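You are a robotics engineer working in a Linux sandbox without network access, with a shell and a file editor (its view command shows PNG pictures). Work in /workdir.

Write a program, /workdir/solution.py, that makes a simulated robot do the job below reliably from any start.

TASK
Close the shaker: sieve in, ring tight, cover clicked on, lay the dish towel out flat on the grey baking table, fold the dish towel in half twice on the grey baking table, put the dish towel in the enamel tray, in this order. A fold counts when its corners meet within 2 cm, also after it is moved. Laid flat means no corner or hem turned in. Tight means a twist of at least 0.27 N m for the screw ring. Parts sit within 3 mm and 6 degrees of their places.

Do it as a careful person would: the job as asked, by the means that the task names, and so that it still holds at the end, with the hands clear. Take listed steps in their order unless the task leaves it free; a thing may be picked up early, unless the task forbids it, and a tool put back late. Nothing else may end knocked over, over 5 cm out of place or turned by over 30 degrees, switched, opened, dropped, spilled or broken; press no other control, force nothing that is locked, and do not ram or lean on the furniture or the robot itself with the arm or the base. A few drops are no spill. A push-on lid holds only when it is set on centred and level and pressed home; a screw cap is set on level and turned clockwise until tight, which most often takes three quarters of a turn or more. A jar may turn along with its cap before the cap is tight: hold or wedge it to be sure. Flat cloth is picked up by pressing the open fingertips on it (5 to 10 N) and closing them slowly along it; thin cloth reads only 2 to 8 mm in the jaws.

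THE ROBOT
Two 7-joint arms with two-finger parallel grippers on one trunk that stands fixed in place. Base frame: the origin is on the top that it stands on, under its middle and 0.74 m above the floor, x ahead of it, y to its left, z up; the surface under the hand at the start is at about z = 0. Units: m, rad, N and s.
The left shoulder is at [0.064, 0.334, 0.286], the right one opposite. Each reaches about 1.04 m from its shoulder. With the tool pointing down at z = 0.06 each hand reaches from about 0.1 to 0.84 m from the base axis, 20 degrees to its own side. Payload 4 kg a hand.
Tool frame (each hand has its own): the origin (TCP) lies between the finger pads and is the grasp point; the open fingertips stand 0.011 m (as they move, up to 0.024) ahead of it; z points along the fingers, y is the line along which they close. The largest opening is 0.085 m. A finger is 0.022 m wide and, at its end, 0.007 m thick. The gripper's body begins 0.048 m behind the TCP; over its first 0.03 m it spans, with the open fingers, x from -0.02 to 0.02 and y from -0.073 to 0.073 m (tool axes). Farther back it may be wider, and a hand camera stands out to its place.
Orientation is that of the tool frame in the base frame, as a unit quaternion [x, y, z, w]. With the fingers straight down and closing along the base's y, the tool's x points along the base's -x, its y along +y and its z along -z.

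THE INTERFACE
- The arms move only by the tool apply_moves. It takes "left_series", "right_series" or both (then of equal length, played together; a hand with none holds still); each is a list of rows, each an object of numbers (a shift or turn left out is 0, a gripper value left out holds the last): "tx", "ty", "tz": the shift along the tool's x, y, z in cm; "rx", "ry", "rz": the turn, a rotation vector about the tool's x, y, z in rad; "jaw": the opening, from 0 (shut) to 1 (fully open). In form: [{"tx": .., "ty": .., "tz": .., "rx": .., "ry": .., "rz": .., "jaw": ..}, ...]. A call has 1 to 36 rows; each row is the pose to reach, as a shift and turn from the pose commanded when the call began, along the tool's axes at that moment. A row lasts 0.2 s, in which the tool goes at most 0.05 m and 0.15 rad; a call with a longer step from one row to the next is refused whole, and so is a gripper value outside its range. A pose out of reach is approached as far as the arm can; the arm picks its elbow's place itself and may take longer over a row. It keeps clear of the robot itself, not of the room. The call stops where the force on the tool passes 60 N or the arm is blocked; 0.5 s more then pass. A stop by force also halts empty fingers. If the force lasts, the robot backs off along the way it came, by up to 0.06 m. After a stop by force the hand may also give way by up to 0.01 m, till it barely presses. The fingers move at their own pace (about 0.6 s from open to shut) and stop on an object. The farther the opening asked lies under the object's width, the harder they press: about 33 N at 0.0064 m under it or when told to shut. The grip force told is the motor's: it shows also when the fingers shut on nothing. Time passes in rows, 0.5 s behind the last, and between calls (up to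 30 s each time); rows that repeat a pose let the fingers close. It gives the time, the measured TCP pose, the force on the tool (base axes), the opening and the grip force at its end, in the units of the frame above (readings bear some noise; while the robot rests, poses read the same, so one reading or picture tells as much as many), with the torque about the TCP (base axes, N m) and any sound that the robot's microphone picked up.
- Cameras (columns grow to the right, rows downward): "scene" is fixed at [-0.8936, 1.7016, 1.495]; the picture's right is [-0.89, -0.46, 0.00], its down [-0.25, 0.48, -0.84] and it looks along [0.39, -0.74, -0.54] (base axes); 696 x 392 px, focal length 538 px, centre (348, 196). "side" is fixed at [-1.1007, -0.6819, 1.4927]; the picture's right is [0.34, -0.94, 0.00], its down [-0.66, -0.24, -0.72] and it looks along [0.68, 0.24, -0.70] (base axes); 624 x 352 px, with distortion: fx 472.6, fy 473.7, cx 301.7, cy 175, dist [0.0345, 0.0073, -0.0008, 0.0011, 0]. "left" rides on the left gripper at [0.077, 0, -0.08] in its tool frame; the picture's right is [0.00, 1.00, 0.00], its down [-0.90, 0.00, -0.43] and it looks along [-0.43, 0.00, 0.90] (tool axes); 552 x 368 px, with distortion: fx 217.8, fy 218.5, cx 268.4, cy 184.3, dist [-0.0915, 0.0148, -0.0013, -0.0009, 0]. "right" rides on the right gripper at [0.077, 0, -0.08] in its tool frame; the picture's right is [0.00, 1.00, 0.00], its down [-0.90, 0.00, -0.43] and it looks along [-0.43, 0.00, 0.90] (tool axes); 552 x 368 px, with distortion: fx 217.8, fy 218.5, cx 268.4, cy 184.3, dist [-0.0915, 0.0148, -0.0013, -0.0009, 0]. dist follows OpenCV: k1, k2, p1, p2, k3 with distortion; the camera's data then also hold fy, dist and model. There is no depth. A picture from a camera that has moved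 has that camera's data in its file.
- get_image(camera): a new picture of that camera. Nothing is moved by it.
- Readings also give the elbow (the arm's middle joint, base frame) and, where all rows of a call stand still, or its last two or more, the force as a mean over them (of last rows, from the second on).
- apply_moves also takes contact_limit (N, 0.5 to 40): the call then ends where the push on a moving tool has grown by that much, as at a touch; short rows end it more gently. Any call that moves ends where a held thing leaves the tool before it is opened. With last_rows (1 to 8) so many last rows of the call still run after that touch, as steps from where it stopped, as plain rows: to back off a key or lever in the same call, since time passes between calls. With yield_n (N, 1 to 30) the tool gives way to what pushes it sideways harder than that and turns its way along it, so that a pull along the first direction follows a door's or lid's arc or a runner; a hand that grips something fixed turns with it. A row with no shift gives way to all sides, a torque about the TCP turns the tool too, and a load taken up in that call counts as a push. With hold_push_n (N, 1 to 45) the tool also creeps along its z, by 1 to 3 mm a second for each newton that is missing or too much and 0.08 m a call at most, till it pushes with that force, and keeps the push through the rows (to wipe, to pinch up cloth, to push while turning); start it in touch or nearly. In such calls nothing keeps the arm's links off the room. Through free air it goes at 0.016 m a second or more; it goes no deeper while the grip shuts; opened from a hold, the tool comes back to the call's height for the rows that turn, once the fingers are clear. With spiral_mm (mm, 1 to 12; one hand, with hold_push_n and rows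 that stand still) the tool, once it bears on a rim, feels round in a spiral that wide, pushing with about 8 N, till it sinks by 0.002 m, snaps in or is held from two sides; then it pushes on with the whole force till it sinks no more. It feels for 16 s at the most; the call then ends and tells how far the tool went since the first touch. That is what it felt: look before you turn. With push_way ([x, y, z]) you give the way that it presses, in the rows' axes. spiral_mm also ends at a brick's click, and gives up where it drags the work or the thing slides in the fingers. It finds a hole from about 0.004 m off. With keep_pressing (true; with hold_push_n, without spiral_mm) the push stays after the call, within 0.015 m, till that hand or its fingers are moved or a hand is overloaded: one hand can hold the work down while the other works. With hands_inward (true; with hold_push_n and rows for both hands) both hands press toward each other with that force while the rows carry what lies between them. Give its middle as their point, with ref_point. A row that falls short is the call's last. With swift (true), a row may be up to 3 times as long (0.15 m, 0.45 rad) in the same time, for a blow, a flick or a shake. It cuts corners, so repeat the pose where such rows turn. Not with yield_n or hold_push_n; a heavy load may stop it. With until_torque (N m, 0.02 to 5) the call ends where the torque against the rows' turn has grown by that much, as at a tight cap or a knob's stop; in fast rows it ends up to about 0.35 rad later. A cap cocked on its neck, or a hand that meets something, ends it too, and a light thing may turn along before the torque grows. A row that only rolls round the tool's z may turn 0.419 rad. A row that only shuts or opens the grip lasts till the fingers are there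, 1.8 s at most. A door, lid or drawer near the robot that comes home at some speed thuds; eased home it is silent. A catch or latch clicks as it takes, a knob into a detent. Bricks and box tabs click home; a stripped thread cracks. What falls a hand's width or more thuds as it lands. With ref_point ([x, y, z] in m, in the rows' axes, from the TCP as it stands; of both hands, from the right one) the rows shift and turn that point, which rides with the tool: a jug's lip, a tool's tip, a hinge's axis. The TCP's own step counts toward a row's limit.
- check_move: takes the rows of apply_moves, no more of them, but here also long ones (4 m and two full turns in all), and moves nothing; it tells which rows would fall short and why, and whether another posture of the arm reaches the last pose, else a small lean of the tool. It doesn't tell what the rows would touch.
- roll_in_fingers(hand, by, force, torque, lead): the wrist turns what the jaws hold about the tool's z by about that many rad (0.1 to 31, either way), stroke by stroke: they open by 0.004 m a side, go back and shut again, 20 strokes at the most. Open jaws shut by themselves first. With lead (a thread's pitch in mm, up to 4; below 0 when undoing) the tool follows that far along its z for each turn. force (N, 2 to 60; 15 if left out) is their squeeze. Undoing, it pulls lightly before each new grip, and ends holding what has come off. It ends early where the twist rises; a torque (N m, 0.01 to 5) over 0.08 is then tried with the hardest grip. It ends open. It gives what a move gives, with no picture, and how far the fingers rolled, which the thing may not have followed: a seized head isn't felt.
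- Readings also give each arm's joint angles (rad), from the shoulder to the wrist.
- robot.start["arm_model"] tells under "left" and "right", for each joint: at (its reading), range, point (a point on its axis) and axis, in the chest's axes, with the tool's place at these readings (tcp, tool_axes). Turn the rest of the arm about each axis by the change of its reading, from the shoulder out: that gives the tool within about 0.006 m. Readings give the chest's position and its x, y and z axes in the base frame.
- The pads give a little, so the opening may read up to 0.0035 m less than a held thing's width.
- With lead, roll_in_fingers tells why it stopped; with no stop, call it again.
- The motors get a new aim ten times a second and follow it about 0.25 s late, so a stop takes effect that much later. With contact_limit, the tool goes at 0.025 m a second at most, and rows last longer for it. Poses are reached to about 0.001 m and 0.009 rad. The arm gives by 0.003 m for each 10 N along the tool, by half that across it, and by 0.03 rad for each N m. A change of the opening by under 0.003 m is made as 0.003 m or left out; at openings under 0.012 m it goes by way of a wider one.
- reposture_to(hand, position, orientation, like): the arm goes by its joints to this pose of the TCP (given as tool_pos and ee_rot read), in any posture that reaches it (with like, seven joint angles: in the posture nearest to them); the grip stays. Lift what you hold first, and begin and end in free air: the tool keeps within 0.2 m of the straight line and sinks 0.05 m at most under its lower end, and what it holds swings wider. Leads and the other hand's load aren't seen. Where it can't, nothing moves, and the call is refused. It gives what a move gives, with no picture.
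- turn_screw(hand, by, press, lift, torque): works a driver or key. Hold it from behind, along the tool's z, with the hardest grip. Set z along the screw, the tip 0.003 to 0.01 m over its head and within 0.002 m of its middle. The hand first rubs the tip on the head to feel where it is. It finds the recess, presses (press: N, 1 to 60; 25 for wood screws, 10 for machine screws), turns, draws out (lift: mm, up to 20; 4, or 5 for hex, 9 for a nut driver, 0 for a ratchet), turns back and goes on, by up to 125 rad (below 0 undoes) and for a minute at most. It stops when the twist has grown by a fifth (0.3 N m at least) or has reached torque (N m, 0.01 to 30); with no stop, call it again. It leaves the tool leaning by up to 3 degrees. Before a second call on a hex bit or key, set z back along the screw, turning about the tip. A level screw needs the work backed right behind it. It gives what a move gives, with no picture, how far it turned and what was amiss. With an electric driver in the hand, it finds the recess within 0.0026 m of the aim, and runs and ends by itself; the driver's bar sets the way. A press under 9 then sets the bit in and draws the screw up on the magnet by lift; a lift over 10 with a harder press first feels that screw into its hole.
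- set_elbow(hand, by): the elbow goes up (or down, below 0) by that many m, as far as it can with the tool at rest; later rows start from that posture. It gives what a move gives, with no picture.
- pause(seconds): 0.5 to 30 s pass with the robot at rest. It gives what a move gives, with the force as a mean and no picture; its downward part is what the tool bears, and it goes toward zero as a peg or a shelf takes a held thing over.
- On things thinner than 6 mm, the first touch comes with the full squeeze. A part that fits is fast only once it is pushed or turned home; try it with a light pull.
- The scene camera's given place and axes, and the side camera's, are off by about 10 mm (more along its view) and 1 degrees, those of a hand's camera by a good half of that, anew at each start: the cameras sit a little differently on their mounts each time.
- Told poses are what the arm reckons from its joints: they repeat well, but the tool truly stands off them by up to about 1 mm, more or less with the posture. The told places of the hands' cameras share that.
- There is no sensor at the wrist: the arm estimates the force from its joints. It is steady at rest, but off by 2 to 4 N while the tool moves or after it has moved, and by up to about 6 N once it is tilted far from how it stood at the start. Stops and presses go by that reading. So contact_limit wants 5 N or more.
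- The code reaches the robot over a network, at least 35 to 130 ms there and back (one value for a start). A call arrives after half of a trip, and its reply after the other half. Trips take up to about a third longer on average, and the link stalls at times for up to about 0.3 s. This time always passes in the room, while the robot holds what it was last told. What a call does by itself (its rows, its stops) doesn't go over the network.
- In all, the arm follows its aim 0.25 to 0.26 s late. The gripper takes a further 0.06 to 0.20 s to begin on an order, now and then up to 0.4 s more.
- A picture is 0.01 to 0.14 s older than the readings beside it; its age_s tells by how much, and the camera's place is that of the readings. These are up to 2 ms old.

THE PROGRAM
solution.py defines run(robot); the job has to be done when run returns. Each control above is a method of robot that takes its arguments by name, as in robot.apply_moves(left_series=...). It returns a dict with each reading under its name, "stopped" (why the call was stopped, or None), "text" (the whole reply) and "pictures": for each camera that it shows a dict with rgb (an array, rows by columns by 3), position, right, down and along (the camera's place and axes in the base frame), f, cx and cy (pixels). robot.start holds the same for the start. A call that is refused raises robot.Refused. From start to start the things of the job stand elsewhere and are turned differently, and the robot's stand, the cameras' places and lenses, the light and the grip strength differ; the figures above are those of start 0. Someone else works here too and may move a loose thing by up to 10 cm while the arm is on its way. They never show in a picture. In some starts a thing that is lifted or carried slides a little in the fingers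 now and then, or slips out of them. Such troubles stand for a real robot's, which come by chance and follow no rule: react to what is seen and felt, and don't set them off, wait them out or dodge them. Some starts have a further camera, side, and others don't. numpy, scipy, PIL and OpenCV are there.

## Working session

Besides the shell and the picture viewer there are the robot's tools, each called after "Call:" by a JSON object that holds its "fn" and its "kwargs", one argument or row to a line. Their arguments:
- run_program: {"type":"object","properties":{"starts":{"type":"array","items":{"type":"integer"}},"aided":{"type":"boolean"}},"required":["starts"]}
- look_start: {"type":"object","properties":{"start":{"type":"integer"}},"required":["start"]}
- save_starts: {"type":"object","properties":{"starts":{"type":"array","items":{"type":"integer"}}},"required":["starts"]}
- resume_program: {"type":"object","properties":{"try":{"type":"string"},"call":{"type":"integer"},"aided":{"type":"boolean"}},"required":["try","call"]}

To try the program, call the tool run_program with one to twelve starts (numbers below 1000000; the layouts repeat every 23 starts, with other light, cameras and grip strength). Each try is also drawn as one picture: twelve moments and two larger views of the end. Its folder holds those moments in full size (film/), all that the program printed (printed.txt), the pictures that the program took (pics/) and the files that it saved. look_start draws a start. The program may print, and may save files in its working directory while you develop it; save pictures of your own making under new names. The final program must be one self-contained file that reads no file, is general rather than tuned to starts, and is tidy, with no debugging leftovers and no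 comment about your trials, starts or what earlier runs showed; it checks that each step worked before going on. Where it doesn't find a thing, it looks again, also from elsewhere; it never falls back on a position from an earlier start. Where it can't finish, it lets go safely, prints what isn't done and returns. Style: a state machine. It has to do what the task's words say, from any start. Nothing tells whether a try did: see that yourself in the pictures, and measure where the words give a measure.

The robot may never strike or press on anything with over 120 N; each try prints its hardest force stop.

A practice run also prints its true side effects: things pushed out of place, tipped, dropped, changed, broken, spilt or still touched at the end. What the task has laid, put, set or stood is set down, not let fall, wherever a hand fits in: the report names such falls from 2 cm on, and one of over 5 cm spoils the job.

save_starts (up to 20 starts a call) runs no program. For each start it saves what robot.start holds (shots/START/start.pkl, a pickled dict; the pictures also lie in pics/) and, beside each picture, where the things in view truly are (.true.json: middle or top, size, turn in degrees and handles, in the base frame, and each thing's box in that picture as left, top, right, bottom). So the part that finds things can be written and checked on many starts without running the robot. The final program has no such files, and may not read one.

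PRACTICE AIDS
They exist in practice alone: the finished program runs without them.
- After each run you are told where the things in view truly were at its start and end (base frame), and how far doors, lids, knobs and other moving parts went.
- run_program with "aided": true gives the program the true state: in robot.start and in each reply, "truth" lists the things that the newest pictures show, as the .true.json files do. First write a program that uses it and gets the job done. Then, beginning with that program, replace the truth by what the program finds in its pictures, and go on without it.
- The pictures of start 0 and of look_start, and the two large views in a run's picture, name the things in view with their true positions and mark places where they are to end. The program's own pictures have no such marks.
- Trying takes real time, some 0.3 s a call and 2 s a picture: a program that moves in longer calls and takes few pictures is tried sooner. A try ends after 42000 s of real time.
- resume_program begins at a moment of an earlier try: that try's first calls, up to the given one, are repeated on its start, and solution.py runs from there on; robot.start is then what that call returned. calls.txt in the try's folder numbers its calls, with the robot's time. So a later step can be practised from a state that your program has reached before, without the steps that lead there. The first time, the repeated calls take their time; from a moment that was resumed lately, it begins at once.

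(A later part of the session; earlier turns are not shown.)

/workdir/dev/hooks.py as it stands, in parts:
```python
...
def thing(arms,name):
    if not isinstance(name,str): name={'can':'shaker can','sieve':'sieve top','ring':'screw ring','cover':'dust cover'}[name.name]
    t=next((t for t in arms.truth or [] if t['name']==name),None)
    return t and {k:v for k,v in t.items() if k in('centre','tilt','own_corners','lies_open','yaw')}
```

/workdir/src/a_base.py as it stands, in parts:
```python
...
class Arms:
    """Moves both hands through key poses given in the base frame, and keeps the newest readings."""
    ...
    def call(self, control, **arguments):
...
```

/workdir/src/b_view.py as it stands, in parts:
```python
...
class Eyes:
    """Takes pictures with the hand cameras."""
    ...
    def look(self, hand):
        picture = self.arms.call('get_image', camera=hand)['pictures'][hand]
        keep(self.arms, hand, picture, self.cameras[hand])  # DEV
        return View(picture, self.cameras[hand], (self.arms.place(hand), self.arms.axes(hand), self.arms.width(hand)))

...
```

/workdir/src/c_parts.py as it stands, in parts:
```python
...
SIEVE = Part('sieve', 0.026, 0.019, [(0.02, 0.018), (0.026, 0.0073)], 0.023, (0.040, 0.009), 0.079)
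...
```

```bash
cd /workdir; cat src/b_view.py; cat src/d_shaker.py
```

```text
# ---------------------------------------------------------------- pictures

class Camera:
    """What is learnt about a camera: its offset from the told pose (own axes) and how it renders grey."""

    def __init__(self):
        self.mount, self.grey = np.zeros(6), None


class View:
    """One picture, with its geometry and its colours relative to the grey table."""

    def __init__(self, picture, camera, tool=None):
        self.camera, self.tool = camera, tool
        self.told = np.array(picture['position'], float)
        self.told_axes = Rot.from_matrix(np.column_stack([picture[k] for k in ('right', 'down', 'along')])).as_matrix()
        self.focal = vec(picture['f'], picture.get('fy', picture['f']))
        self.centre = vec(picture['cx'], picture['cy'])
        self.dist = np.array(picture.get('dist', np.zeros(5)), float)
        rgb = picture['rgb'].astype(np.float32)
        level = rgb.mean(axis=2)
        bright = (level >= np.median(level)) & (rgb.max(axis=2) < 250)
        if camera.grey is None:
            camera.grey = np.median(rgb[bright] / level[bright, None], axis=0)
        self.rgb = rgb / (camera.grey * np.median(level[bright])).astype(np.float32)
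        red, green, blue = cv2.split(cv2.GaussianBlur(self.rgb, (0, 0), 0.6))
        self.level = (red + green + blue) / 3
        self.redness = np.log((red + 0.06) / (green + 0.06))
        self.yellowness = np.log((green + 0.06) / (blue + 0.06))
        self.colour = cv2.merge([self.level, 1.5 * (red - green), 1.5 * (green - blue)])

    @property
    def place(self):
        return self.told + self.told_axes @ self.camera.mount[:3]

    @property
    def axes(self):
        return self.told_axes @ turned(self.camera.mount[3:])

    def project(self, points):
        local = (points - self.place) @ self.axes
        flat = local[..., :2] / np.maximum(local[..., 2:], 1e-3)
        x, y = np.moveaxis(flat / np.maximum(norm(flat) / 2, 1)[..., None], -1, 0)
        k1, k2, p1, p2, k3 = self.dist
        r2 = x * x + y * y
        scale = 1 + r2 * (k1 + r2 * (k2 + r2 * k3))
        return np.stack([x * scale + 2 * p1 * x * y + p2 * (r2 + 2 * x * x),
                         y * scale + 2 * p2 * x * y + p1 * (r2 + 2 * y * y)], axis=-1) * self.focal + self.centre

    def rays(self, pixels):
        matrix = np.array([[self.focal[0], 0, self.centre[0]], [0, self.focal[1], self.centre[1]], [0, 0, 1]])
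        flat = cv2.undistortPoints(np.array(pixels, float).reshape(-1, 1, 2), matrix, self.dist).reshape(-1, 2)
        return unit(np.c_[flat, np.ones(len(flat))] @ self.axes.T)

    def on_plane(self, pixels, height):
        rays = self.rays(pixels)
        return self.place + rays * ((height - self.place[2]) / np.minimum(rays[:, 2:], -1e-3))

    def clear(self, solids=(), margin=3):
        """1 where the picture is hidden neither by the hand's own fingers nor by the hull of one of the solids."""
        mask = np.ones(self.level.shape, np.uint8)
        solids = list(solids)
        if self.tool is not None:
            position, axes, width = self.tool
            tip, half = tip_ahead(width), width / 2
            sections = [(0.011, half, half + 0.008, tip), (0.011, half, half + 0.012, tip - 0.036),
                        (0.019, half - 0.006, half + 0.03, tip - 0.042), (0.02, 0, 0.075, -0.055)]
            for side in (-1, 1):
                rims = [[(x * s, y * side, z) for s in (-1, 1) for y in (inner, outer)] for x, inner, outer, z in sections]
                solids += [position + np.array(a + b) @ axes.T for a, b in zip(rims, rims[1:])]
        for solid in solids:
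            cv2.fillConvexPoly(mask, cv2.convexHull(np.round(self.project(solid)).astype(np.int32)), 0)
        return cv2.erode(mask, np.ones((2 * margin + 1,) * 2), borderValue=0).astype(np.float32)


def sample(image, pixels):
    """Values of an image at an array of pixel positions of any shape; 0 outside."""
    flat = pixels.reshape(-1, 2).astype(np.float32)
    grid = np.resize(flat, (-(-len(flat) // 1024), 1024, 2))
    values = cv2.remap(image, grid[..., 0], grid[..., 1], cv2.INTER_LINEAR)
    return values.reshape(-1, *image.shape[2:])[:len(flat)].reshape(pixels.shape[:-1] + image.shape[2:])


def blobs(mask, least=1):
    """The connected parts of a mask, largest first."""
    _, labels, stats, _ = cv2.connectedComponentsWithStats(mask.astype(np.uint8))
    return [labels == i + 1 for i in np.argsort(-stats[1:, cv2.CC_STAT_AREA]) if stats[i + 1, cv2.CC_STAT_AREA] >= least]


def pixels_of(mask):
    return np.argwhere(mask)[:, ::-1].astype(float)


def outward(view, points, along):
    """Pixels of points on a curve, and the curve's normals in the picture (to the right of `along`, seen from above)."""
    pixels = view.project(points)
    tangent = unit(view.project(points + along * 0.0005) - pixels)
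    return pixels, np.stack([-tangent[..., 1], tangent[..., 0]], axis=-1)


def nearest_edges(image, pixels, normals, reach):
    """Offset along each normal to the best edge within reach, and its contrast. In a
    one-channel image only edges count that fall along the normal."""
    steps = np.arange(-reach - 1, reach + 1.01, 0.25)
    profile = sample(image, pixels[:, None] + steps[:, None] * normals[:, None])
    fall = profile[:, :-6] - profile[:, 6:]
    contrast, steps = norm(fall) if fall.ndim == 3 else fall, steps[3:-3]
    peak = np.pad((contrast[:, 1:-1] >= contrast[:, :-2]) & (contrast[:, 1:-1] > contrast[:, 2:]), ((0, 0), (1, 1)))
    best = np.argmax(peak * contrast * np.exp(-(steps / reach) ** 2), axis=1).clip(1, len(steps) - 2)
    before, top, after = (contrast[np.arange(len(best)), best + i] for i in (-1, 0, 1))
    shift = np.clip((before - after) / np.minimum(2 * (before - 2 * top + after), -1e-6), -0.5, 0.5)
    return steps[best] + 0.25 * shift, top * peak[np.arange(len(best)), best]


def fit_outline(guess, outline, sights, reaches, prior, faint=0.05):
    """Fit a model's outline to the edges in pictures.

    outline(values, view) gives points, tangents and which of them show; sights are (view, image, clear mask);
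    prior(values) gives further residuals. Returns the values and the share of the outline found in place."""
    values = np.array(guess, float)
    for reach in reaches:
        found, shown = [], 0
        for view, image, clear in sights:
            points, along, shows = outline(values, view)
            pixels, normals = outward(view, points, along)
            offset, contrast = nearest_edges(image, pixels, normals, reach)
            shows = shows & (sample(clear, pixels) > 0.9)
            weight = np.sqrt(np.clip(contrast / (3 * faint), 0, 1)) * (contrast > faint) * shows
            found.append((view, pixels + normals * offset[:, None], normals, weight))
            shown += shows.sum()

        def misses(v):
            return np.concatenate([((view.project(outline(v, view)[0]) - edge) * normals).sum(axis=1) * weight
                                   for view, edge, normals, weight in found])

        scale = 0.25 * reach
        values = least_squares(lambda v: np.r_[np.arcsinh(misses(v) / scale) * scale, prior(v)], values,
                               x_scale=0.01, max_nfev=12).x
    weights = np.concatenate([f[3] for f in found])
    return values, ((np.abs(misses(values)) < 0.8 * weights) & (weights > 0)).sum() / max(shown, 12)


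class Eyes:
    """Takes pictures with the hand cameras."""

    def __init__(self, arms):
        self.arms, self.cameras = arms, {h: Camera() for h in HANDS}

    def look(self, hand):
        picture = self.arms.call('get_image', camera=hand)['pictures'][hand]
        keep(self.arms, hand, picture, self.cameras[hand])  # DEV
        return View(picture, self.cameras[hand], (self.arms.place(hand), self.arms.axes(hand), self.arms.width(hand)))

    def look_from(self, hand, position, axes):
        self.arms.travel(hand, position, axes, OPEN)
        return self.look(hand)


# ---------------------------------------------------------------- closing the shaker

def upright(axis):
    """The turn that takes the vertical to this axis."""
    return turned(unit(np.cross(Z, axis)) * math.acos(min(1.0, axis[2])))


def grip_place(part, base, axis, axes):
    """Where the TCP stands when the lowest corners of the pads are at the part's grip height."""
    width, height = part.grip
    lean = axes[:, 0] @ axis
    crossing = -np.clip(0.014 * lean, -0.007, 0.007)
    return base + axis * (height + (0.011 - abs(crossing)) * abs(lean)) - axes @ [crossing, 0, tip_ahead(width)]


class Shaker:
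    """The right hand fetches the parts; the left one holds the can while they are screwed and pressed on."""

    CARRY = 0.175               # height of the TCP above everything on the board
    PLAY = 0.022                # how much wider than a part the jaws come down
    TWIST = 0.45                # N m, with a margin over what counts as tight
    LEFT_REST = vec(0.45, 0.40, 0.25), down(0.25 * PI, 0.5)

    def __init__(self, arms, eyes):
        self.arms, self.eyes = arms, eyes
        self.board, self.loose, self.fitted, self.can = None, {}, [], None

    # -- seeing

    def find_board(self):
        for spot in ((0.27, 0.0), (0.45, -0.3), (0.3, -0.6), (0.5, 0.1)):
            self.arms.reposture('right', vec(*spot, 0.23), down(heading(spot - SHOULDER['right'][:2]) + 1.15 * PI, LOOK_DOWN))
            view = self.eyes.look('right')
            board = Board.rough(view)
            if board:
                return board, view
        raise Failed('the board with the shaker was not found')

    def prepare(self):
        """Find the board and calibrate both cameras on it, then find the parts."""
        self.arms.reposture('left', *self.LEFT_REST)
        left = [self.eyes.look('left')]
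        self.board, first = self.find_board()
        views = [first] + self.views_round(((0.12, -0.02, 0.18), 1.85, 0.55), ((0, -0.1, 0.19), 1.5, LOOK_DOWN),
                                           ((-0.01, -0.04, 0.2), 1.1, 0.3))
        self.board = calibrate(views)
        self.arms.travel('right', self.board.centre + vec(0.03, -0.1, 0.2), down(1.4 * PI, LOOK_DOWN))
        for offset, yaw, pitch in (((0.2, 0.02, 0.17), 0.1, 0.6), ((0.22, -0.03, 0.12), 0, 1.2)):
            left.append(self.eyes.look_from('left', self.board.centre + offset, down(yaw * PI, pitch)))
        calibrate(left, self.board)
        self.arms.travel('left', *self.LEFT_REST)
        self.find_parts(views + [self.eyes.look('right')])

    def views_round(self, *stations):
        return [self.eyes.look_from('right', self.board.centre + offset, down(yaw * PI, pitch))
                for offset, yaw, pitch in stations]

    def survey(self, turn=0):
        """Look over the board and its surroundings anew."""
        self.rise()
        stations = [((0.13, -0.03, 0.2), 1.5, LOOK_DOWN), ((0, -0.04, 0.2), 1.3, LOOK_DOWN), ((0.06, -0.12, 0.2), 1.5, LOOK_DOWN)]
        wider = [((0.2, 0.08, 0.22), 1.5, 0.3), ((0.2, -0.17, 0.22), 1.5, LOOK_DOWN)]
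        self.find_parts(self.views_round(*(wider if turn else []), *stations), 0.21 + 0.09 * turn)

    def top(self):
        """The part whose rim shows best on top of the can."""
        return next((part for part in (COVER, RING, SIEVE) if part in self.fitted), CAN)

    def seat(self, part):
        return self.can + Z * (part.seat or 0)

    def find_parts(self, views, reach=0.21):
        places = grid(self.board.centre, reach, 0.003)
        self.can, self.loose = None, {}
        top = self.top()
        bases = CAN.resting(self.board, places)[0] + Z * (top.seat or 0)
        bases = bases[sum(top.looks(bases, Z, view) for view in views) > 0.3 * len(views)]
        scores = top.evidence(bases, np.tile(Z, (len(bases), 1)), views) if len(bases) else np.zeros(1)
        if scores.max() < 0.42:
            raise Failed('the can was not found')
        self.can = top.fit(bases[scores.argmax()], Z, views, slack=(0.002, 0.003))[0] - Z * (top.seat or 0)
        self.can[2] = bases[scores.argmax()][2] - (top.seat or 0)
        say('can', self.can, scores.max())  # DEV
        for part in (RING, COVER, SIEVE):
            if part not in self.fitted:
                pose, score = search(part, self.board, views, places, self.others(part))
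                if score > 0.42:
                    self.loose[part] = pose

    def others(self, part):
        return {CAN: (self.can, Z), **{p: pose for p, pose in self.loose.items() if p is not part}}

    def locate(self, part):
        for turn in range(2):
            if self.can is not None and part in self.loose:
                return
            try:
                self.survey(turn)
            except Failed:
                if turn:
                    raise
        if part not in self.loose:
            raise Failed(f'the {part.name} was not found')

    def sight_can(self, view, solids=()):
        """Update the can's place from a picture of its top."""
        top = self.top()
        bases = grid(self.can, 0.012, 0.001) + Z * self.seat(top)[2]
        scores = top.evidence(bases, np.tile(Z, (len(bases), 1)), [view], solids)
        base, _, share = top.fit(bases[scores.argmax()], Z, [view], solids, (2, 1.5, 1.5), (0.001, 0.003))
        say('sight', top.name, base, 'score %.2f share %.2f' % (scores.max(), share), 'true', (thing(self.arms, 'shaker can') or {}).get('centre'))  # DEV
        if scores.max() < 0.4 or share < 0.55:
            raise Failed('the can is not where it stood')
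        self.can = at_height(base, self.can[2])

    def see_can(self):
        """Look straight down on the can, and search for it if it has been moved."""
        for last in (False, True):
            try:
                if self.can is not None:
                    axes = down(1.25 * PI, LOOK_DOWN)
                    self.rise()
                    view = self.eyes.look_from('right', self.can + Z * 0.17 - unit(axes[:, 0] * [1, 1, 0]) * 0.04, axes)
                    self.sight_can(view)
                    return view
            except Failed:
                if last:
                    raise
            self.survey()

    # -- planning

    def room(self, position, axes, width, part=None):
        """Least distance of a hand from the can, the loose parts other than `part`, the board and the table."""
        centres, radii = hand_spheres(position, axes, width)
        gaps = [centres[:, 2] + 0.008, np.hypot(np.maximum(self.board.beyond(centres)[0], 0),
                                                np.maximum(centres[:, 2] - BOARD_TOP, 0)) + 0.008]
        for other, (base, axis) in self.others(part).items():
            if other is not part:
                top = base[2] + (0.11 if other is CAN else other.height + other.radius * norm(axis[:2]))
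                gaps.append(np.hypot(np.maximum(norm((centres - base)[:, :2]) - other.radius, 0),
                                     np.maximum(centres[:, 2] - top, 0)))
        return (np.min(gaps, axis=0) - radii).min()

    def plan_grip(self, part, base, axis, usual=False):
        """A way to the part: high point, hover point, grip point and the hand's axes. None if there is none."""
        plans, width = [], part.grip[0] + self.PLAY
        for yaw in np.arange(0.75, 2.3, 1 / 12) * PI:
            for pitch in (LOOK_DOWN,) if usual else (LOOK_DOWN, 0.2, 0.65, 0, 0.9):
                axes = upright(axis) @ down(yaw, pitch)
                goal = grip_place(part, base, axis, axes)
                hover = goal + axis * 0.045
                for back in (0, 0.12):
                    high = at_height(hover - axes[:, 2] * back, self.CARRY)
                    room = min(self.room(p, axes, width, part) for p in (goal, hover, 0.7 * hover + 0.3 * high, 0.3 * hover + 0.7 * high))
                    wrist = goal - axes[:, 2] * 0.3
                    crowding = max(0, 0.2 - norm((wrist - SHOULDER['left'])[:2]))
                    cost = (abs(yaw - 1.45 * PI) * 0.3 + (pitch != LOOK_DOWN) * 0.6 + abs(axes[2, 1]) * 3
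                            + max(0, 0.008 - room) * 300 + crowding * 15 + back * (1 if crowding == 0 else -1))
                    if room > 0.004:
                        plans.append((cost, high, hover, goal, axes))
        for _, high, hover, goal, axes in sorted(plans, key=lambda plan: plan[0])[:30]:
            if self.arms.reaches('right', to(high, axes, width), to(hover), to(goal)):
                say('grip plan', part.name, 'cost %.2f' % _, 'z', axes[:, 2], 'x', axes[:, 0], 'room', self.room(goal, axes, width, part))  # DEV
                return high, hover, goal, axes
        return None

    # -- handling

    def rise(self):
        place = self.arms.place('right')
        if place[2] < self.CARRY - 0.01:
            self.arms.move('right', to(at_height(place, self.CARRY)))

    def to_hub(self):
        self.rise()
        self.arms.travel('right', self.board.centre + vec(0.05, -0.05, self.CARRY), down(1.4 * PI, LOOK_DOWN))

    def check_hold(self, part):
        if abs(self.arms.width('right') - part.grip[0]) > 0.004:
            raise Failed(f'the {part.name} is not in the jaws')

    def pick(self, part):
        """Take a part up; tells its pose in the tool's frame."""
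        arms = self.arms
        self.locate(part)
        base, axis = self.loose[part]
        plan = self.plan_grip(part, base, axis)
        if plan is None:
            self.to_hub()
            plan = self.plan_grip(part, base, axis)
        if plan is None:
            del self.loose[part]
            raise Failed(f'no grip on the {part.name} is within reach')
        high, hover, goal, axes = plan
        del self.loose[part]
        arms.move('right', to(high, axes, part.grip[0] + self.PLAY), to(hover))
        view, solids = self.eyes.look('right'), [CAN.solid(self.can, Z)]
        bases = grid(base, 0.006, 0.001) + Z * base[2]
        scores = part.evidence(bases, np.tile(axis, (len(bases), 1)), [view], solids)
        base, axis, share = part.fit(bases[scores.argmax()], axis, [view], solids, (2, 1.5), (0.001, 0.01))
        say('hover', part.name, base, 'score %.2f share %.2f' % (scores.max(), share), 'true', (thing(arms, part) or {}).get('centre'))  # DEV
        if scores.max() < 0.35 or share < 0.5:
            arms.move('right', to(high))
            raise Failed(f'the {part.name} is not where it lay')
        goal = grip_place(part, base, axis, axes)
        arms.move('right', to(goal + axis * 0.02))
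        if arms.feel('right', goal - arms.place('right'), 9) and norm(arms.place('right') - goal) > 0.003:
            arms.move('right', to(hover), to(high))
            raise Failed(f'the fingers came down on the {part.name}')
        arms.go({'right': to(goal, width=part.grip[0] + 0.005)}, {'right': to(width=part.grip[0] - 0.006), 'rows': 2})
        self.check_hold(part)
        frame = arms.axes('right')
        held = frame.T @ (base - arms.place('right')) * [1, 0, 1], unit(frame.T @ axis * [1, 0, 1])
        arms.move('right', to(hover), to(high))
        self.check_hold(part)
        return held

    def put_aside(self, part, held):
        """Set a part that was taken up askew down flat on a free spot."""
        arms = self.arms
        spots = grid(self.board.centre, 0.2, 0.01)
        beyond = self.board.beyond(spots)[0]
        spots = spots[(beyond < -0.02) | (beyond > part.radius + 0.02)]
        free = np.min([norm((spots - base)[:, :2]) - other.radius * (2 if other is CAN else 1)
                       for other, (base, _) in self.others(part).items()], axis=0)
        cost = norm(spots - self.board.centre - vec(0.04, -0.03, 0)) - 4 * np.minimum(free, 0.075) + (spots[:, 0] < 0.09)
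        self.to_hub_with(held)
        pitch = math.atan2(held[1][0], -held[1][2])
        for spot in spots[np.argsort(cost)[:40:2]]:
            base = part.resting(self.board, spot)[0]
            for yaw in (1.5, 1.25, 1.75, 1.0):
                axes = down(yaw * PI, pitch)
                goal = base - axes @ held[0]
                way = to(at_height(goal, self.CARRY), axes), to(goal + Z * 0.008)
                if self.room(goal, axes, part.grip[0] + self.PLAY, part) > 0.006 and arms.reaches('right', *way):
                    arms.move('right', *way)
                    self.check_hold(part)
                    arms.feel('right', -Z * 0.014)
                    self.let_go(part)
                    self.loose[part] = base, Z
                    return
        raise Failed(f'there is no free spot for the {part.name}')

    def to_hub_with(self, held):
        pitch = math.atan2(held[1][0], -held[1][2])
        self.arms.move('right', to(self.board.centre + vec(0.05, -0.04, self.CARRY), down(1.45 * PI, pitch)))

    def let_go(self, part):
        self.arms.go({'right': to(width=part.grip[0] + 0.014), 'rows': 3},
                     {'right': to(at_height(self.arms.place('right'), self.CARRY))})

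    def fetch(self, part):
        """Take a part up in the usual grip, in which the camera looks down its axis."""
        for _ in range(3):
            self.locate(part)
            level = self.loose[part][1][2] > 0.998
            held = self.pick(part)
            if level and abs(math.atan2(held[1][0], -held[1][2]) - LOOK_DOWN) < 0.05:
                return held
            self.put_aside(part, held)
        raise Failed(f'the {part.name} could not be gripped squarely')

    def set_on(self, part, held, lands):
        """Set the held part on the can, where its underside should come to rest `lands` above the can's."""
        arms = self.arms
        for attempt in range(4):
            axes = down((1.25, 1.5, 1.1, 1.35)[attempt] * PI, LOOK_DOWN)
            ahead = unit(axes[:, 0] * [1, 1, 0])
            stand = self.can + Z * 0.112 - ahead * 0.062 - axes @ held[0]
            arms.move('right', to(at_height(arms.place('right'), self.CARRY)), to(at_height(stand, self.CARRY), axes), to(stand), to())
            self.check_hold(part)
            view = self.eyes.look('right')
            place, frame = arms.place('right'), arms.axes('right')
            base, axis, share = part.fit(place + frame @ held[0], frame @ held[1], [view], (), (6, 3, 2, 1.5), (0.002, 0.02))
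            say('held', part.name, frame.T @ (base - place), 'was', held[0], frame.T @ axis, share)  # DEV
            if share > 0.5:
                held = frame.T @ (base - place), held[1]
            self.sight_can(view, [part.solid(base, axis)])
            goal = self.can + Z * lands - axes @ held[0]
            above = at_height(goal, self.can[2] + 0.104 - (axes @ held[0])[2] - (0.012 if part is SIEVE else 0))
            arms.move('right', to(at_height(goal, stand[2])), to(above))
            arms.settle('right', above, axes)
            touched = arms.feel('right', goal - arms.place('right') - Z * 0.006)
            short = (arms.place('right') - goal)[2]
            say('set', part.name, touched, 'short', short, 'off', (arms.place('right') - goal)[:2], 'true', thing(arms, part), thing(arms, 'shaker can'))  # DEV
            if short < 0.003:
                self.let_go(part)
                return
        raise Failed(f'the {part.name} does not go on')

    def mount(self, part, lands):
        """Fetch a part, set it on the can and see that it sits there."""
        self.set_on(part, self.fetch(part), lands)
        axes = self.arms.axes('right')
        view = self.eyes.look_from('right', self.can + Z * 0.165 - unit(axes[:, 0] * [1, 1, 0]) * 0.04, axes)
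        base, axis, share = part.fit(self.can + Z * lands, Z, [view], (), (4, 2, 1.5), (0.005, 0.003))
        off = base - self.can - Z * lands
        say('sits', part.name, off, share, 'true', thing(self.arms, part), thing(self.arms, 'shaker can'))  # DEV
        if share < 0.55 or norm(off[:2]) > 0.004:
            raise Failed(f'the {part.name} does not sit on the can')
        self.fitted.append(part)

    def hold_can(self):
        """The left hand takes the can low down from the side; tells the way by which it came."""
        arms, ways = self.arms, []
        self.arms.move('right', to(at_height(arms.place('right'), self.CARRY + 0.02), down(1.1 * PI, 0.2)))
        arms.travel('left', self.can + vec(0.17, 0.03, 0.14), down(0.05 * PI, 1.1), OPEN)
        for angle in (0, -0.15, 0.2, -0.3, 0.4, 0.7, -0.5, 1.0):
            axes, out = down(angle, 1.4), turned(Z * angle)[:, 0]
            goal = at_height(self.can + out * 0.004, 0.046)
            way = [goal + out * 0.1 + Z * 0.05, goal + out * 0.065 + Z * 0.003, goal]
            room = min(self.room(p, axes, OPEN, CAN) for p in way + [(way[1] + goal) / 2])
            ways.append((max(0, 0.012 - room), len(ways), way, axes))
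        for lack, _, way, axes in sorted(ways):
            if lack < 0.009 and arms.reaches('left', *[to(p, axes) for p in way]):
                arms.move('left', *[to(p, axes) for p in way[:2]])
                if arms.feel('left', way[2] - arms.place('left'), 10) and norm(arms.place('left') - way[2]) > 0.01:
                    arms.move('left', to(way[1]), to(way[0]))
                    raise Failed('the left hand met something on its way to the can')
                arms.go({'left': to(way[2], width=0.062), 'rows': 2}, {'left': to(width=0.046), 'rows': 2})
                self.way_out = way[1::-1]
                if abs(arms.width('left') - 2 * CAN.radius) > 0.004:
                    raise Failed('the left hand missed the can')
                return
        raise Failed('the left hand cannot reach the can')

    way_out = None

    def release_can(self):
        if self.way_out:
            self.arms.grip('left', OPEN, 3)
            self.arms.move('left', *[to(p) for p in self.way_out])
            self.way_out = None
        self.arms.travel('left', *self.LEFT_REST)

    # -- steps

    def put_sieve_in(self):
        if SIEVE not in self.fitted:
            self.mount(SIEVE, SIEVE.seat)

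    def screw_ring_on(self):
        arms = self.arms
        if RING not in self.fitted:
            self.mount(RING, RING.seat + 0.0045)
        else:
            self.see_can()
        self.hold_can()
        self.sight_can(self.eyes.look('right'))
        goal = self.can + Z * (RING.seat + 0.006 + tip_ahead(RING.grip[0]))
        arms.move('right', to(goal + Z * 0.04, down(PI), 0.078), to(goal))
        arms.settle('right', goal, down(PI))
        turn = 0
        while turn < 20:
            text = arms.call('roll_in_fingers', hand='right', by=12, force=20, torque=self.TWIST, lead=3)['text']
            turn += number_after('fingers rolled:', text)
            say('true', thing(arms, RING), thing(arms, 'shaker can'))  # DEV
            if 'torque asked' in text:
                break
        arms.go({'right': to(width=0.08)}, {'right': to(at_height(goal, self.CARRY))})
        self.eyes.look('left')  # DEV
        self.release_can()
        if 'torque asked' not in text or turn < 3:
            raise Failed('the ring did not come tight')

    def click_cover_on(self):
        arms = self.arms
        if COVER not in self.fitted:
            self.mount(COVER, COVER.seat + 0.007)
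        self.hold_can()
        axes = down(1.1 * PI)
        home = self.seat(COVER) + Z * (COVER.height + tip_ahead(0.016))
        arms.move('right', to(home + Z * 0.04, axes, 0.016), to(home + Z * 0.014))
        arms.feel('right', -Z * 0.018)
        for push in (20, 36, 45):
            text = arms.call('apply_moves', right_series=[{}] * 6, hold_push_n=push)['text']
            snapped = 'snap' in text or 'click' in text
            if snapped:
                break
        short = (arms.place('right') - home)[2]
        arms.move('right', to(at_height(arms.place('right'), self.CARRY)))
        self.eyes.look('left')  # DEV
        say('pressed', snapped, short, 'true', thing(arms, COVER), thing(arms, 'shaker can'))  # DEV
        self.release_can()
        if not snapped and short > 0.0015:
            raise Failed('the cover did not click on')


def number_after(label, text):
    return float(text.split(label)[1].split()[0]) if label in text else 0.0
```

```bash
cd /workdir; cat src/c_parts.py; cat dev/t.py dev/build.py dev/hooks.py dev/off.py; tail -25 runs/029_start8/log.txt | cut -c1-260
```

```text
# ---------------------------------------------------------------- the board and the shaker's parts

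BOARD_TOP = 0.012


class Board:
    """The wooden board under the shaker. Its outline also serves to calibrate the hand cameras."""

    def __init__(self, values):
        self.values = values
        self.centre, self.axes, self.half = vec(*values[:2], 0), turned(Z * values[2]), np.array(values[3:5])

    def beyond(self, points):
        """How far points lie outside the board (below 0: inside), and the way out."""
        local = ((points - self.centre) @ self.axes)[..., :2]
        corner = 0.012
        excess = np.abs(local) - self.half + corner
        way = np.where((excess > 0).any(axis=-1, keepdims=True), unit(np.maximum(excess, 0)),
                       excess == excess.max(axis=-1, keepdims=True)) * np.sign(local)
        distance = norm(np.maximum(excess, 0)) + np.minimum(excess.max(axis=-1), 0) - corner
        return distance, way @ self.axes[:, :2].T

    def outline(self, view):
        points, tangents = [], []
        for quarter in range(4):
            out, along = (self.axes @ turned(Z * quarter * PI / 2)).T[:2]
            depth, span = self.half[quarter % 2], self.half[1 - quarter % 2] - 0.018
            middle = self.centre + out * depth
            height = 0.001 if (view.told - middle) @ out > 0 else BOARD_TOP - 0.001
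            points.append(middle + Z * height + np.linspace(-span, span, 30)[:, None] * along)
            tangents.append(np.tile(along, (30, 1)))
        return np.concatenate(points), np.concatenate(tangents), np.ones(120, bool)

    @staticmethod
    def rough(view):
        """The board as the largest wood-coloured patch on the table, or None."""
        wood = (view.yellowness > 0.3) & (view.redness > 0.08) & (view.redness < view.yellowness)
        for patch in blobs(cv2.morphologyEx(wood.astype(np.uint8), cv2.MORPH_OPEN, np.ones((3, 3))), 40)[:3]:
            points = view.on_plane(pixels_of(patch), BOARD_TOP)[:, :2].astype(np.float32)
            centre, size, angle = cv2.minAreaRect(points)
            if 0.1 < min(size) and max(size) < 0.35 and -0.1 < centre[0] < WALL_X and WALL_Y < centre[1] < 0.5:
                return Board(vec(*centre, math.radians(angle), size[0] / 2, size[1] / 2))
        return None


def calibrate(views, board=None):
    """Fit the mount of the views' camera, and the board unless it is given, to the board's outline."""
    camera = views[0].camera
    start = board or next((b for b in map(Board.rough, views) if b), None)
    if start is None:
        raise Failed('the board is not in view')

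    def outline(values, view):
        camera.mount = values[:6]
        return Board(values[6:]).outline(view)

    def prior(values):
        return np.r_[values[:6] / ([0.01] * 3 + [0.02] * 3), (values[6:] - start.values) * (1e5 if board else 10)]

    sights = [(v, v.yellowness.clip(0, 0.5), v.clear(margin=12)) for v in views]
    values, share = fit_outline(np.r_[camera.mount, start.values], outline, sights, (16, 8, 4, 2), prior, 0.06)
    sights = [(v, v.colour[..., 2].copy(), v.clear(margin=5)) for v in views]
    values, share = fit_outline(values, outline, sights, (2, 1.5), prior, 0.03)
    camera.mount = values[:6]
    say('calibrate', values, share)  # DEV
    if share < 0.5:
        camera.mount = np.zeros(6)
        raise Failed("the board's outline does not fit")
    return Board(values[6:])


class Part:
    """A round part. Its pose is the middle of its underside and its axis.

    rims: (radius, height) of the circles that show as edges; foot: radius it stands on;
    grip: (width, height of the fingertips); seat: height of its underside over the can's when it is home."""

    def __init__(self, name, radius, height, rims, foot, grip=None, seat=None):
        self.name, self.radius, self.height, self.rims = name, radius, height, rims
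        self.foot, self.grip, self.seat = foot, grip, seat

    def resting(self, board, points):
        """The poses in which the part lies at these places: on the board, on the table or across the edge."""
        beyond, way = board.beyond(points)
        tilt = np.full(beyond.shape, 0.4)
        for _ in range(6):
            span = self.foot + (beyond - self.height / 2 * np.sin(tilt)) / np.cos(tilt)
            tilt = np.arcsin(np.clip(BOARD_TOP / np.maximum(span, 1e-3), 0, 0.6))
        tilt = np.where((beyond > 0) & (beyond < self.foot) & (self is not CAN), tilt, 0)[..., None]
        axis = Z * np.cos(tilt) + way * np.sin(tilt)
        height = np.where(beyond[..., None] <= 0, BOARD_TOP, self.foot * np.sin(tilt))
        return (points - axis * self.height / 2) * [1, 1, 0] + Z * height, axis

    def slack(self, board, base):
        """How far the height and the tilt of a resting part may differ from what its place suggests."""
        on_edge = -0.007 < board.beyond(base)[0] < self.foot + 0.005 and self is not CAN
        return (0.004, 0.15) if on_edge else (0.001, 0.003)

    def circle(self, base, axis, radius, height, count):
        """Points and tangents of a circle round the axis; base and axis may be arrays of poses."""
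        first = unit(np.cross(Y, axis))[..., None, :]
        second = np.cross(axis[..., None, :], first)
        angles = np.linspace(0, 2 * PI, count, endpoint=False)[:, None]
        radial = first * np.cos(angles) + second * np.sin(angles)
        return (base + axis * height)[..., None, :] + radial * radius, second * np.cos(angles) - first * np.sin(angles)

    def solid(self, base, axis):
        return np.concatenate([self.circle(base, axis, self.radius, h, 12)[0] for h in (0, self.height)])

    def outline(self, base, axis, view, count=48):
        """The part's rim; of two rims, what lies outside the other as the view sees it."""
        circles = [self.circle(base, axis, radius, height, count) for radius, height in self.rims]
        shows = [np.ones(points.shape[:-1], bool) for points, _ in circles]
        for own, other in ((0, 1), (1, 0)) if len(circles) == 2 else ():
            points, (radius, height) = circles[own][0], self.rims[other]
            sight = view.place - points
            rise = (height - self.rims[own][1]) / np.maximum((sight * axis[..., None, :]).sum(axis=-1), 1e-3)
            shows[own] = norm(points + sight * rise[..., None] - (base + axis * height)[..., None, :]) > radius + 0.0005
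        return (*(np.concatenate(both, axis=-2) for both in zip(*circles)), np.concatenate(shows, axis=-1))

    def image(self, view):
        return view.colour[..., 1].copy() if self is RING else view.colour

    def looks(self, base, axis, view):
        """How well the colours inside the outline suit the part, from 0 to 1."""
        radius = {RING: 0.026, CAN: 0.025}.get(self, 0.6 * self.rims[0][0])
        pixels = view.project(self.circle(base, axis, radius, self.height, 8)[0])
        red, yellow, level = (sample(image, pixels) for image in (view.redness, view.yellowness, view.level))
        if self is RING:
            return np.clip((red - np.maximum(yellow, 0) - 0.2) / 0.3, 0, 1).mean(axis=-1)
        suits = np.clip((0.35 - np.abs(yellow) - np.abs(red)) / 0.15, 0, 1)
        if self is COVER:
            suits = suits * np.clip((level - 0.4) / 0.5, 0, 1) * np.clip(1.3 - 6 * level.std(axis=-1), 0, 1)[..., None]
        if self is SIEVE:
            suits = suits * np.clip((1.3 - level) / 0.5, 0.2, 1) * np.clip(level / 0.15, 0, 1)
        return suits.mean(axis=-1)

    def evidence(self, bases, axes, views, solids=()):
        """For each pose, how well the pictures bear it out, from 0 to 1."""
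        total = weight = 0
        for view in views:
            points, along, shows = self.outline(bases, axes, view, 20)
            pixels, normals = outward(view, points, along)
            shows = shows * sample(view.clear(solids), pixels)
            image = cv2.GaussianBlur(self.image(view), (0, 0), 0.8)
            fall = sample(image, pixels - 1.5 * normals) - sample(image, pixels + 1.5 * normals)
            contrast = np.maximum(fall, 0) if self is RING else norm(fall)
            total += (contrast / (contrast + 0.1) * shows).sum(axis=-1) * self.looks(bases, axes, view)
            weight += shows.sum(axis=-1)
        return total / (weight + 6)

    def fit(self, base, axis, views, solids=(), reaches=(3, 2, 1.5), slack=(0.005, 0.1)):
        """Refine a pose; slack is how far its height and its tilt may be off. Also tells the share of edges found."""
        def pose(values):
            return values[:3], unit(axis + vec(*values[3:] * 10, 0))

        def prior(values):
            return (values - np.r_[base, 0, 0]) / [0.02, 0.02, slack[0], slack[1] / 10, slack[1] / 10] * 2

        values, share = fit_outline(np.r_[base, 0, 0], lambda v, view: self.outline(*pose(v), view),
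                                    [(v, self.image(v), v.clear(solids)) for v in views], reaches, prior)
        return (*pose(values), share)


CAN = Part('can', 0.028, 0.085, [(0.0263, 0.085)], 0.028)
SIEVE = Part('sieve', 0.026, 0.019, [(0.02, 0.018), (0.026, 0.0073)], 0.023, (0.040, 0.009), 0.079)
RING = Part('ring', 0.0305, 0.015, [(0.0302, 0.0138)], 0.0305, (0.061, 0.002), 0.075)
COVER = Part('cover', 0.0245, 0.013, [(0.0241, 0.0122)], 0.0245, (0.049, 0.0025), 0.0895)


def grid(centre, reach, step):
    offsets = np.arange(-reach, reach + step / 2, step)
    return np.stack(np.meshgrid(centre[0] + offsets, centre[1] + offsets, [0.0]), axis=-1).reshape(-1, 3)


def search(part, board, views, places, others):
    """The best resting pose of a part among these places, clear of the other parts, and its evidence."""
    for other, (base, _) in others.items():
        places = places[norm((places - base)[:, :2]) > part.radius + other.radius - 0.006]
    solids = [other.solid(*pose) for other, pose in others.items()]
    bases, axes = part.resting(board, places)
    likely = sum(part.looks(bases, axes, view) for view in views) > 0.3 * len(views)
    if not likely.any():
        return None, 0
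    bases, axes = bases[likely], axes[likely]
    scores = part.evidence(bases, axes, views, solids)
    best = scores.argmax()
    far = norm(bases - bases[best]) > 0.02; runner = scores[far].max(initial=0)  # DEV
    base, axis, share = part.fit(bases[best], axes[best], views, solids, slack=part.slack(board, bases[best]))
    say('search', part.name, base, axis, 'score %.2f next %.2f share %.2f' % (scores[best], runner, share))  # DEV
    return (base, axis), scores[best]

def run(robot):
    import traceback
    arms=Arms(robot); s=Shaker(arms,Eyes(arms))
    try:
        s.prepare(); s.put_sieve_in(); s.screw_ring_on(); s.click_cover_on(); print('done')
    except Failed as e:
        print('FAILED',e); say(traceback.format_exc())
import sys,glob,re
"usage: build.py [final] [test.py]"
parts=[open(f).read() for f in sorted(glob.glob('/workdir/src/[a-z]_*.py'))]
src=''.join(parts)
args=sys.argv[1:]
if 'final' in args:
    src=''.join(l for l in src.splitlines(True) if not l.rstrip().endswith('# DEV'))
    src=re.sub(r'\n{4,}','\n\n\n',src).rstrip()+'\n'
else:
    src+='\n'+open('/workdir/dev/hooks.py').read()
    for a in args: src+='\n'+open(a).read()
open('/workdir/solution.py','w').write(src)
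compile(src,'solution.py','exec')
def keep(arms, camera, picture, cam=None):
    name='p%03d%s'%(arms.calls,camera[0])
    d=dict(picture); d['last']={k:v for k,v in arms.reading.items() if k not in('pictures','arm_model')}; d['truth']=arms.truth; d['cam']=camera
    if cam: d['mount']=cam.mount.copy(); d['grey']=cam.grey
    pickle.dump(d,open(name+'.pkl','wb'))
    say(arms.calls,'pic',name)
def thing(arms,name):
    if not isinstance(name,str): name={'can':'shaker can','sieve':'sieve top','ring':'screw ring','cover':'dust cover'}[name.name]
    t=next((t for t in arms.truth or [] if t['name']==name),None)
    return t and {k:v for k,v in t.items() if k in('centre','tilt','own_corners','lies_open','yaw')}
import sys,glob,pickle,time
src=''.join(open(f).read() for f in sorted(glob.glob('/workdir/src/[a-z]_*.py')))
exec(compile(src,'src','exec'))
_log.append(sys.stdout)
def load(f,cams):
    d=pickle.load(open(f,'rb')); h=d.get('cam') or {'l':'left','r':'right','s':'scene'}[os.path.basename(f)[4]]; L=d['last']
    tool=(np.array(L[h+'_tool_pos']),Rot.from_quat(L[h+'_ee_rot']).as_matrix(),L[h+'_gripper_width']) if h in HANDS else None
    v=View(d,cams.setdefault(h,Camera()),tool); v.truth={t['name']:t for t in d.get('truth') or []}; v.raw=d['rgb']; v.name=os.path.basename(f); v.hand=h
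    return v
32 apply t=45.3(9) r [-0.0214, 0.2134, 0.0783] F[0.0, 0.9, -0.7] w0.0619
33 pic p033r
hover sieve [0.0114, 0.2178, 0.0086] score 0.51 share 0.88 true [0.006, 0.217, 0.018]
34 apply t=46.3(3) r [-0.009, 0.2158, 0.0579] F[-0.3, 0.8, -0.1] w0.0624
35 apply t=48.6(5) r [0.0005, 0.2148, 0.0393] F[-0.4, 1.4, 1.9] w0.0619
36 apply t=50.0(7) r [-0.0009, 0.2154, 0.0401] F[-0.8, 0.9, 2.3] w0.0445
Traceback (most recent call last):
  File "solution.py", line 1023, in run
    s.prepare(); s.put_sieve_in(); s.screw_ring_on(); s.click_cover_on(); print('done')
                 ~~~~~~~~~~~~~~^^
  File "solution.py", line 955, in put_sieve_in
    self.mount(SIEVE, SIEVE.seat)
    ~~~~~~~~~~^^^^^^^^^^^^^^^^^^^
  File "solution.py", line 908, in mount
    self.set_on(part, self.fetch(part), lands)
                      ~~~~~~~~~~^^^^^^
  File "solution.py", line 872, in fetch
    held = self.pick(part)
  File "solution.py", line 826, in pick
    self.check_hold(part)
    ~~~~~~~~~~~~~~~^^^^^^
  File "solution.py", line 795, in check_hold
    raise Failed(f'the {part.name} is not in the jaws')
<run_path>.Failed: the sieve is not in the jaws
```

```bash
cd /workdir; grep -n "grip plan" runs/029_start8/log.txt | cut -c1-250; cat > dev/t.py <<'EOF'
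def run(robot):
    arms=Arms(robot); e=Eyes(arms)
    r=arms.call('pause',seconds=1.0); print(r['text'])
    v=e.look('right')
    cv2.imwrite('mine.png',cv2.resize(np.clip(v.rgb[...,::-1]*150,0,255).astype(np.uint8),None,fx=2,fy=2))
    print(thing(arms,SIEVE))
EOF
python3 dev/build.py dev/t.py; tail -3 runs/029_start8/calls.txt | cut -c1-200
```

```text
30:grip plan sieve cost 0.95 z [0.0673, 0.2267, -0.9716] x [-0.8925, 0.4489, 0.0429] room 0.0222
34 46.3 s apply_moves
35 48.6 s apply_moves
36 50.0 s apply_moves
```

Call:
{"fn": "resume_program", "kwargs": {
  "try": "029_start8",
  "call": 36,
  "aided": true
}}

```text
start 8: the program ran to its end; ended at 52 s after 2 calls; force stops 0; side effects: shaker sieve is still touched; picture: runs/030_start8/film.png
truly, at the start (base frame, m): sieve top middle [0.006, 0.217, 0.018], turned 163.0 degrees; screw ring middle [0.096, 0.196, 0.02], turned 16.0 degrees; dust cover middle [0.118, 0.056, 0.017], turned -78.0 degrees; dish towel middle [0.173, -0.23, 0.026], its own corners [[0.254, -0.334, 0.001], [0.147, -0.233, 0.001], [0.03, -0.201, 0.027], [0.237, -0.292, 0.055]], 20% lying open; grey baking table top [0.33, -0.23, 0.0], turned 90.0 degrees; towel tray top [0.124, -0.642, 0.004], turned -79.0 degrees
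truly, at the end (base frame, m): sieve top middle [0.005, 0.216, 0.018], turned 163.0 degrees; screw ring middle [0.096, 0.196, 0.02], turned 16.0 degrees; dust cover middle [0.118, 0.056, 0.017], turned -78.0 degrees; dish towel middle [0.173, -0.23, 0.026], its own corners [[0.254, -0.334, 0.001], [0.147, -0.233, 0.001], [0.03, -0.201, 0.027], [0.237, -0.292, 0.055]], 20% lying open; grey baking table top [0.33, -0.23, 0.0], turned 90.0 degrees; towel tray top [0.124, -0.642, 0.004], turned -79.0 degrees; small drying board middle [0.135, 0.16, 0.006], turned -90.0 degrees; shaker can middle [0.195, 0.125, 0.055], turned -90.0 degrees
time: 51.7
left_tool_pos: [0.4509, 0.4005, 0.2498]
left_ee_rot: [-0.369, 0.895, -0.095, -0.23]
left_force: [-1.2, -0.9, -2.6]
left_mean force: [-1.17, -0.92, -2.63]
left_moment: [-0.2, -0.14, -0.04]
left_gripper_width: 0.0851
left_gripper_force: 0.1
left_joint angles: [-0.375, 0.592, -0.056, 1.353, -0.185, 1.651, 2.709]
left_elbow: [0.2761, 0.4211, 0.635]
right_tool_pos: [-0.0007, 0.2155, 0.0402]
right_ee_rot: [0.232, 0.966, 0.117, 0.006]
right_force: [-0.6, 0.8, 2.6]
right_mean force: [-0.68, 0.89, 2.46]
right_moment: [-0.02, -0.01, 0.0]
right_gripper_width: 0.0445
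right_gripper_force: 31.2
right_joint angles: [1.782, 0.763, 0.072, 1.721, 0.119, 0.45, 0.834]
right_elbow: [0.004, -0.0441, 0.5898]
chest position: [0.0002, -0.0002, 0.2859]
chest axes: [[1.0, 0.0, 0.0], [0.0, 1.0, 0.0], [0.0, 0.0, 1.0]]
{'centre': [0.005, 0.216, 0.018], 'yaw': 163.0, 'tilt': 29}
```

View /workdir/runs/030_start8/mine.png

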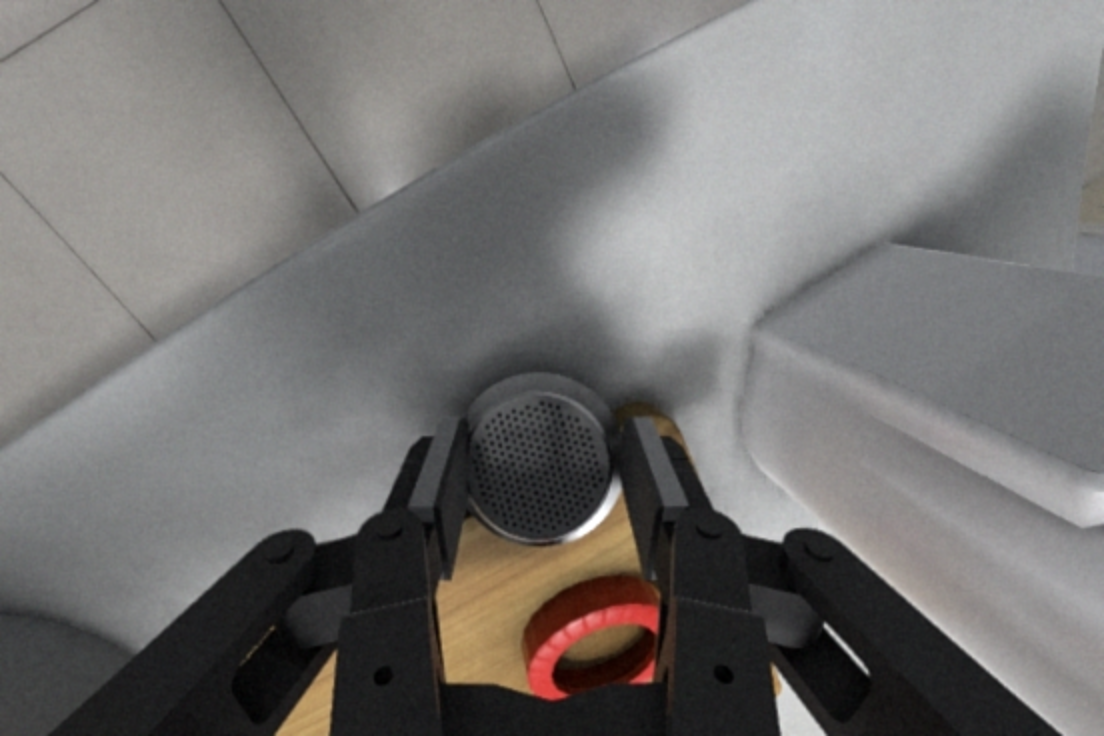

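```bash
cd /workdir; tail -42 runs/029_start16/log.txt | cut -c1-230 | head -28; grep -n "roll" -A3 runs/029_start16/log.txt | cut -c1-260 | head
```

```text
113 apply t=218.8(4) r [0.0939, 0.2072, 0.1755] F[1.9, -0.3, 0.7] w0.0487
114 apply t=220.8(7) r [0.1492, 0.0812, 0.1485] F[0.2, -0.7, 0.7] w0.0487
115 pic p115r
held cover [-0.0076, 0.001, 0.023] was [-0.0085, -0.0, 0.0237] [0.4263, 0.0006, -0.9046] 0.9355
sight ring [0.1931, 0.1276, 0.0868] score 0.63 share 1.00 true [0.193, 0.127, 0.055]
116 apply t=222.4(5) r [0.1904, 0.127, 0.1394] F[0.1, 0.7, 2.0] w0.0487
117 apply t=223.4(2) r [0.1902, 0.1264, 0.1402] F[0.3, 1.1, 1.8] w0.0487
118 apply t=225.5(9) r [0.1906, 0.1262, 0.1302] F[-0.1, 0.3, 1.0] w0.0487
    | stopped in row 6 (right hand): the force on the tool changed by as much as was asked; the commanded pose now lies on the row's line, as far along as the tool got
set cover True short -0.0024 off [0.0003, 0.0] true {'centre': [0.193, 0.127, 0.113], 'yaw': 72.0, 'tilt': 1} {'centre': [0.193, 0.127, 0.055], 'yaw': -95.0, 'tilt': 0}
119 apply t=227.3(6) r [0.1897, 0.1257, 0.1748] F[0.7, -0.4, 1.8] w0.0629
121 apply t=228.7(3) r [0.1656, 0.0996, 0.1768] F[1.6, 0.3, 0.1] w0.0853
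122 pic p122r
sits cover [-0.0003, -0.0001, -0.0028] 1.0 true {'centre': [0.193, 0.127, 0.113], 'yaw': 72.0, 'tilt': 1} {'centre': [0.193, 0.127, 0.055], 'yaw': -95.0, 'tilt': 0}
123 apply t=230.6(3) r [0.1649, 0.0997, 0.1949] F[1.6, -1.7, 1.5] w0.0853
125 apply t=233.1(4) l [0.363, 0.1573, 0.1516] F[1.3, 1.2, -1.6] w0.0853
127 apply t=235.0(3) l [0.2621, 0.1269, 0.0485] F[-0.8, -1.8, 0.0] w0.0853
128 apply t=239.4(11) l [0.1978, 0.1277, 0.046] F[2.1, 0.1, -0.4] w0.0853
129 apply t=241.4(6) l [0.1969, 0.1275, 0.0458] F[2.1, 0.0, -2.4] w0.0552
130 apply t=242.6(6) r [0.1936, 0.1277, 0.1519] F[-1.1, -0.6, -0.2] w0.0164
131 apply t=244.3(8) r [0.1936, 0.1276, 0.1428] F[-1.7, -0.2, 1.5] w0.0164
    | stopped in row 6 (right hand): the force on the tool changed by as much as was asked; the commanded pose now lies on the row's line, as far along as the tool got
132 apply t=246.1(11) r [0.1938, 0.1284, 0.1393] F[-2.1, -4.2, 19.6] w0.0167
133 apply t=248.4(17) r [0.194, 0.1298, 0.1387] F[-2.1, -7.7, 37.1] w0.0155
134 apply t=250.2(12) r [0.1938, 0.1299, 0.1378] F[-2.5, -9.0, 45.2] w0.0161
    | heard: snap
135 apply t=251.2(5) r [0.1931, 0.1278, 0.1512] F[0.7, -0.7, 1.1] w0.0149
    | stopped in row 1 (right hand): the held thing left the tool; the commanded pose is now the measured one
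97:88 roll_ t=178.8(339) r [0.1933, 0.1283, 0.1066] F[0.4, -1.4, -0.1] w0.0753
98:    | fingers rolled: 9.599
99-    | strokes: 6
100-    | stopped: the twist at the wrist rose to the torque asked for
101-true {'centre': [0.193, 0.127, 0.094], 'yaw': -30.0, 'tilt': 0} {'centre': [0.193, 0.127, 0.055], 'yaw': -95.0, 'tilt': 0}
```

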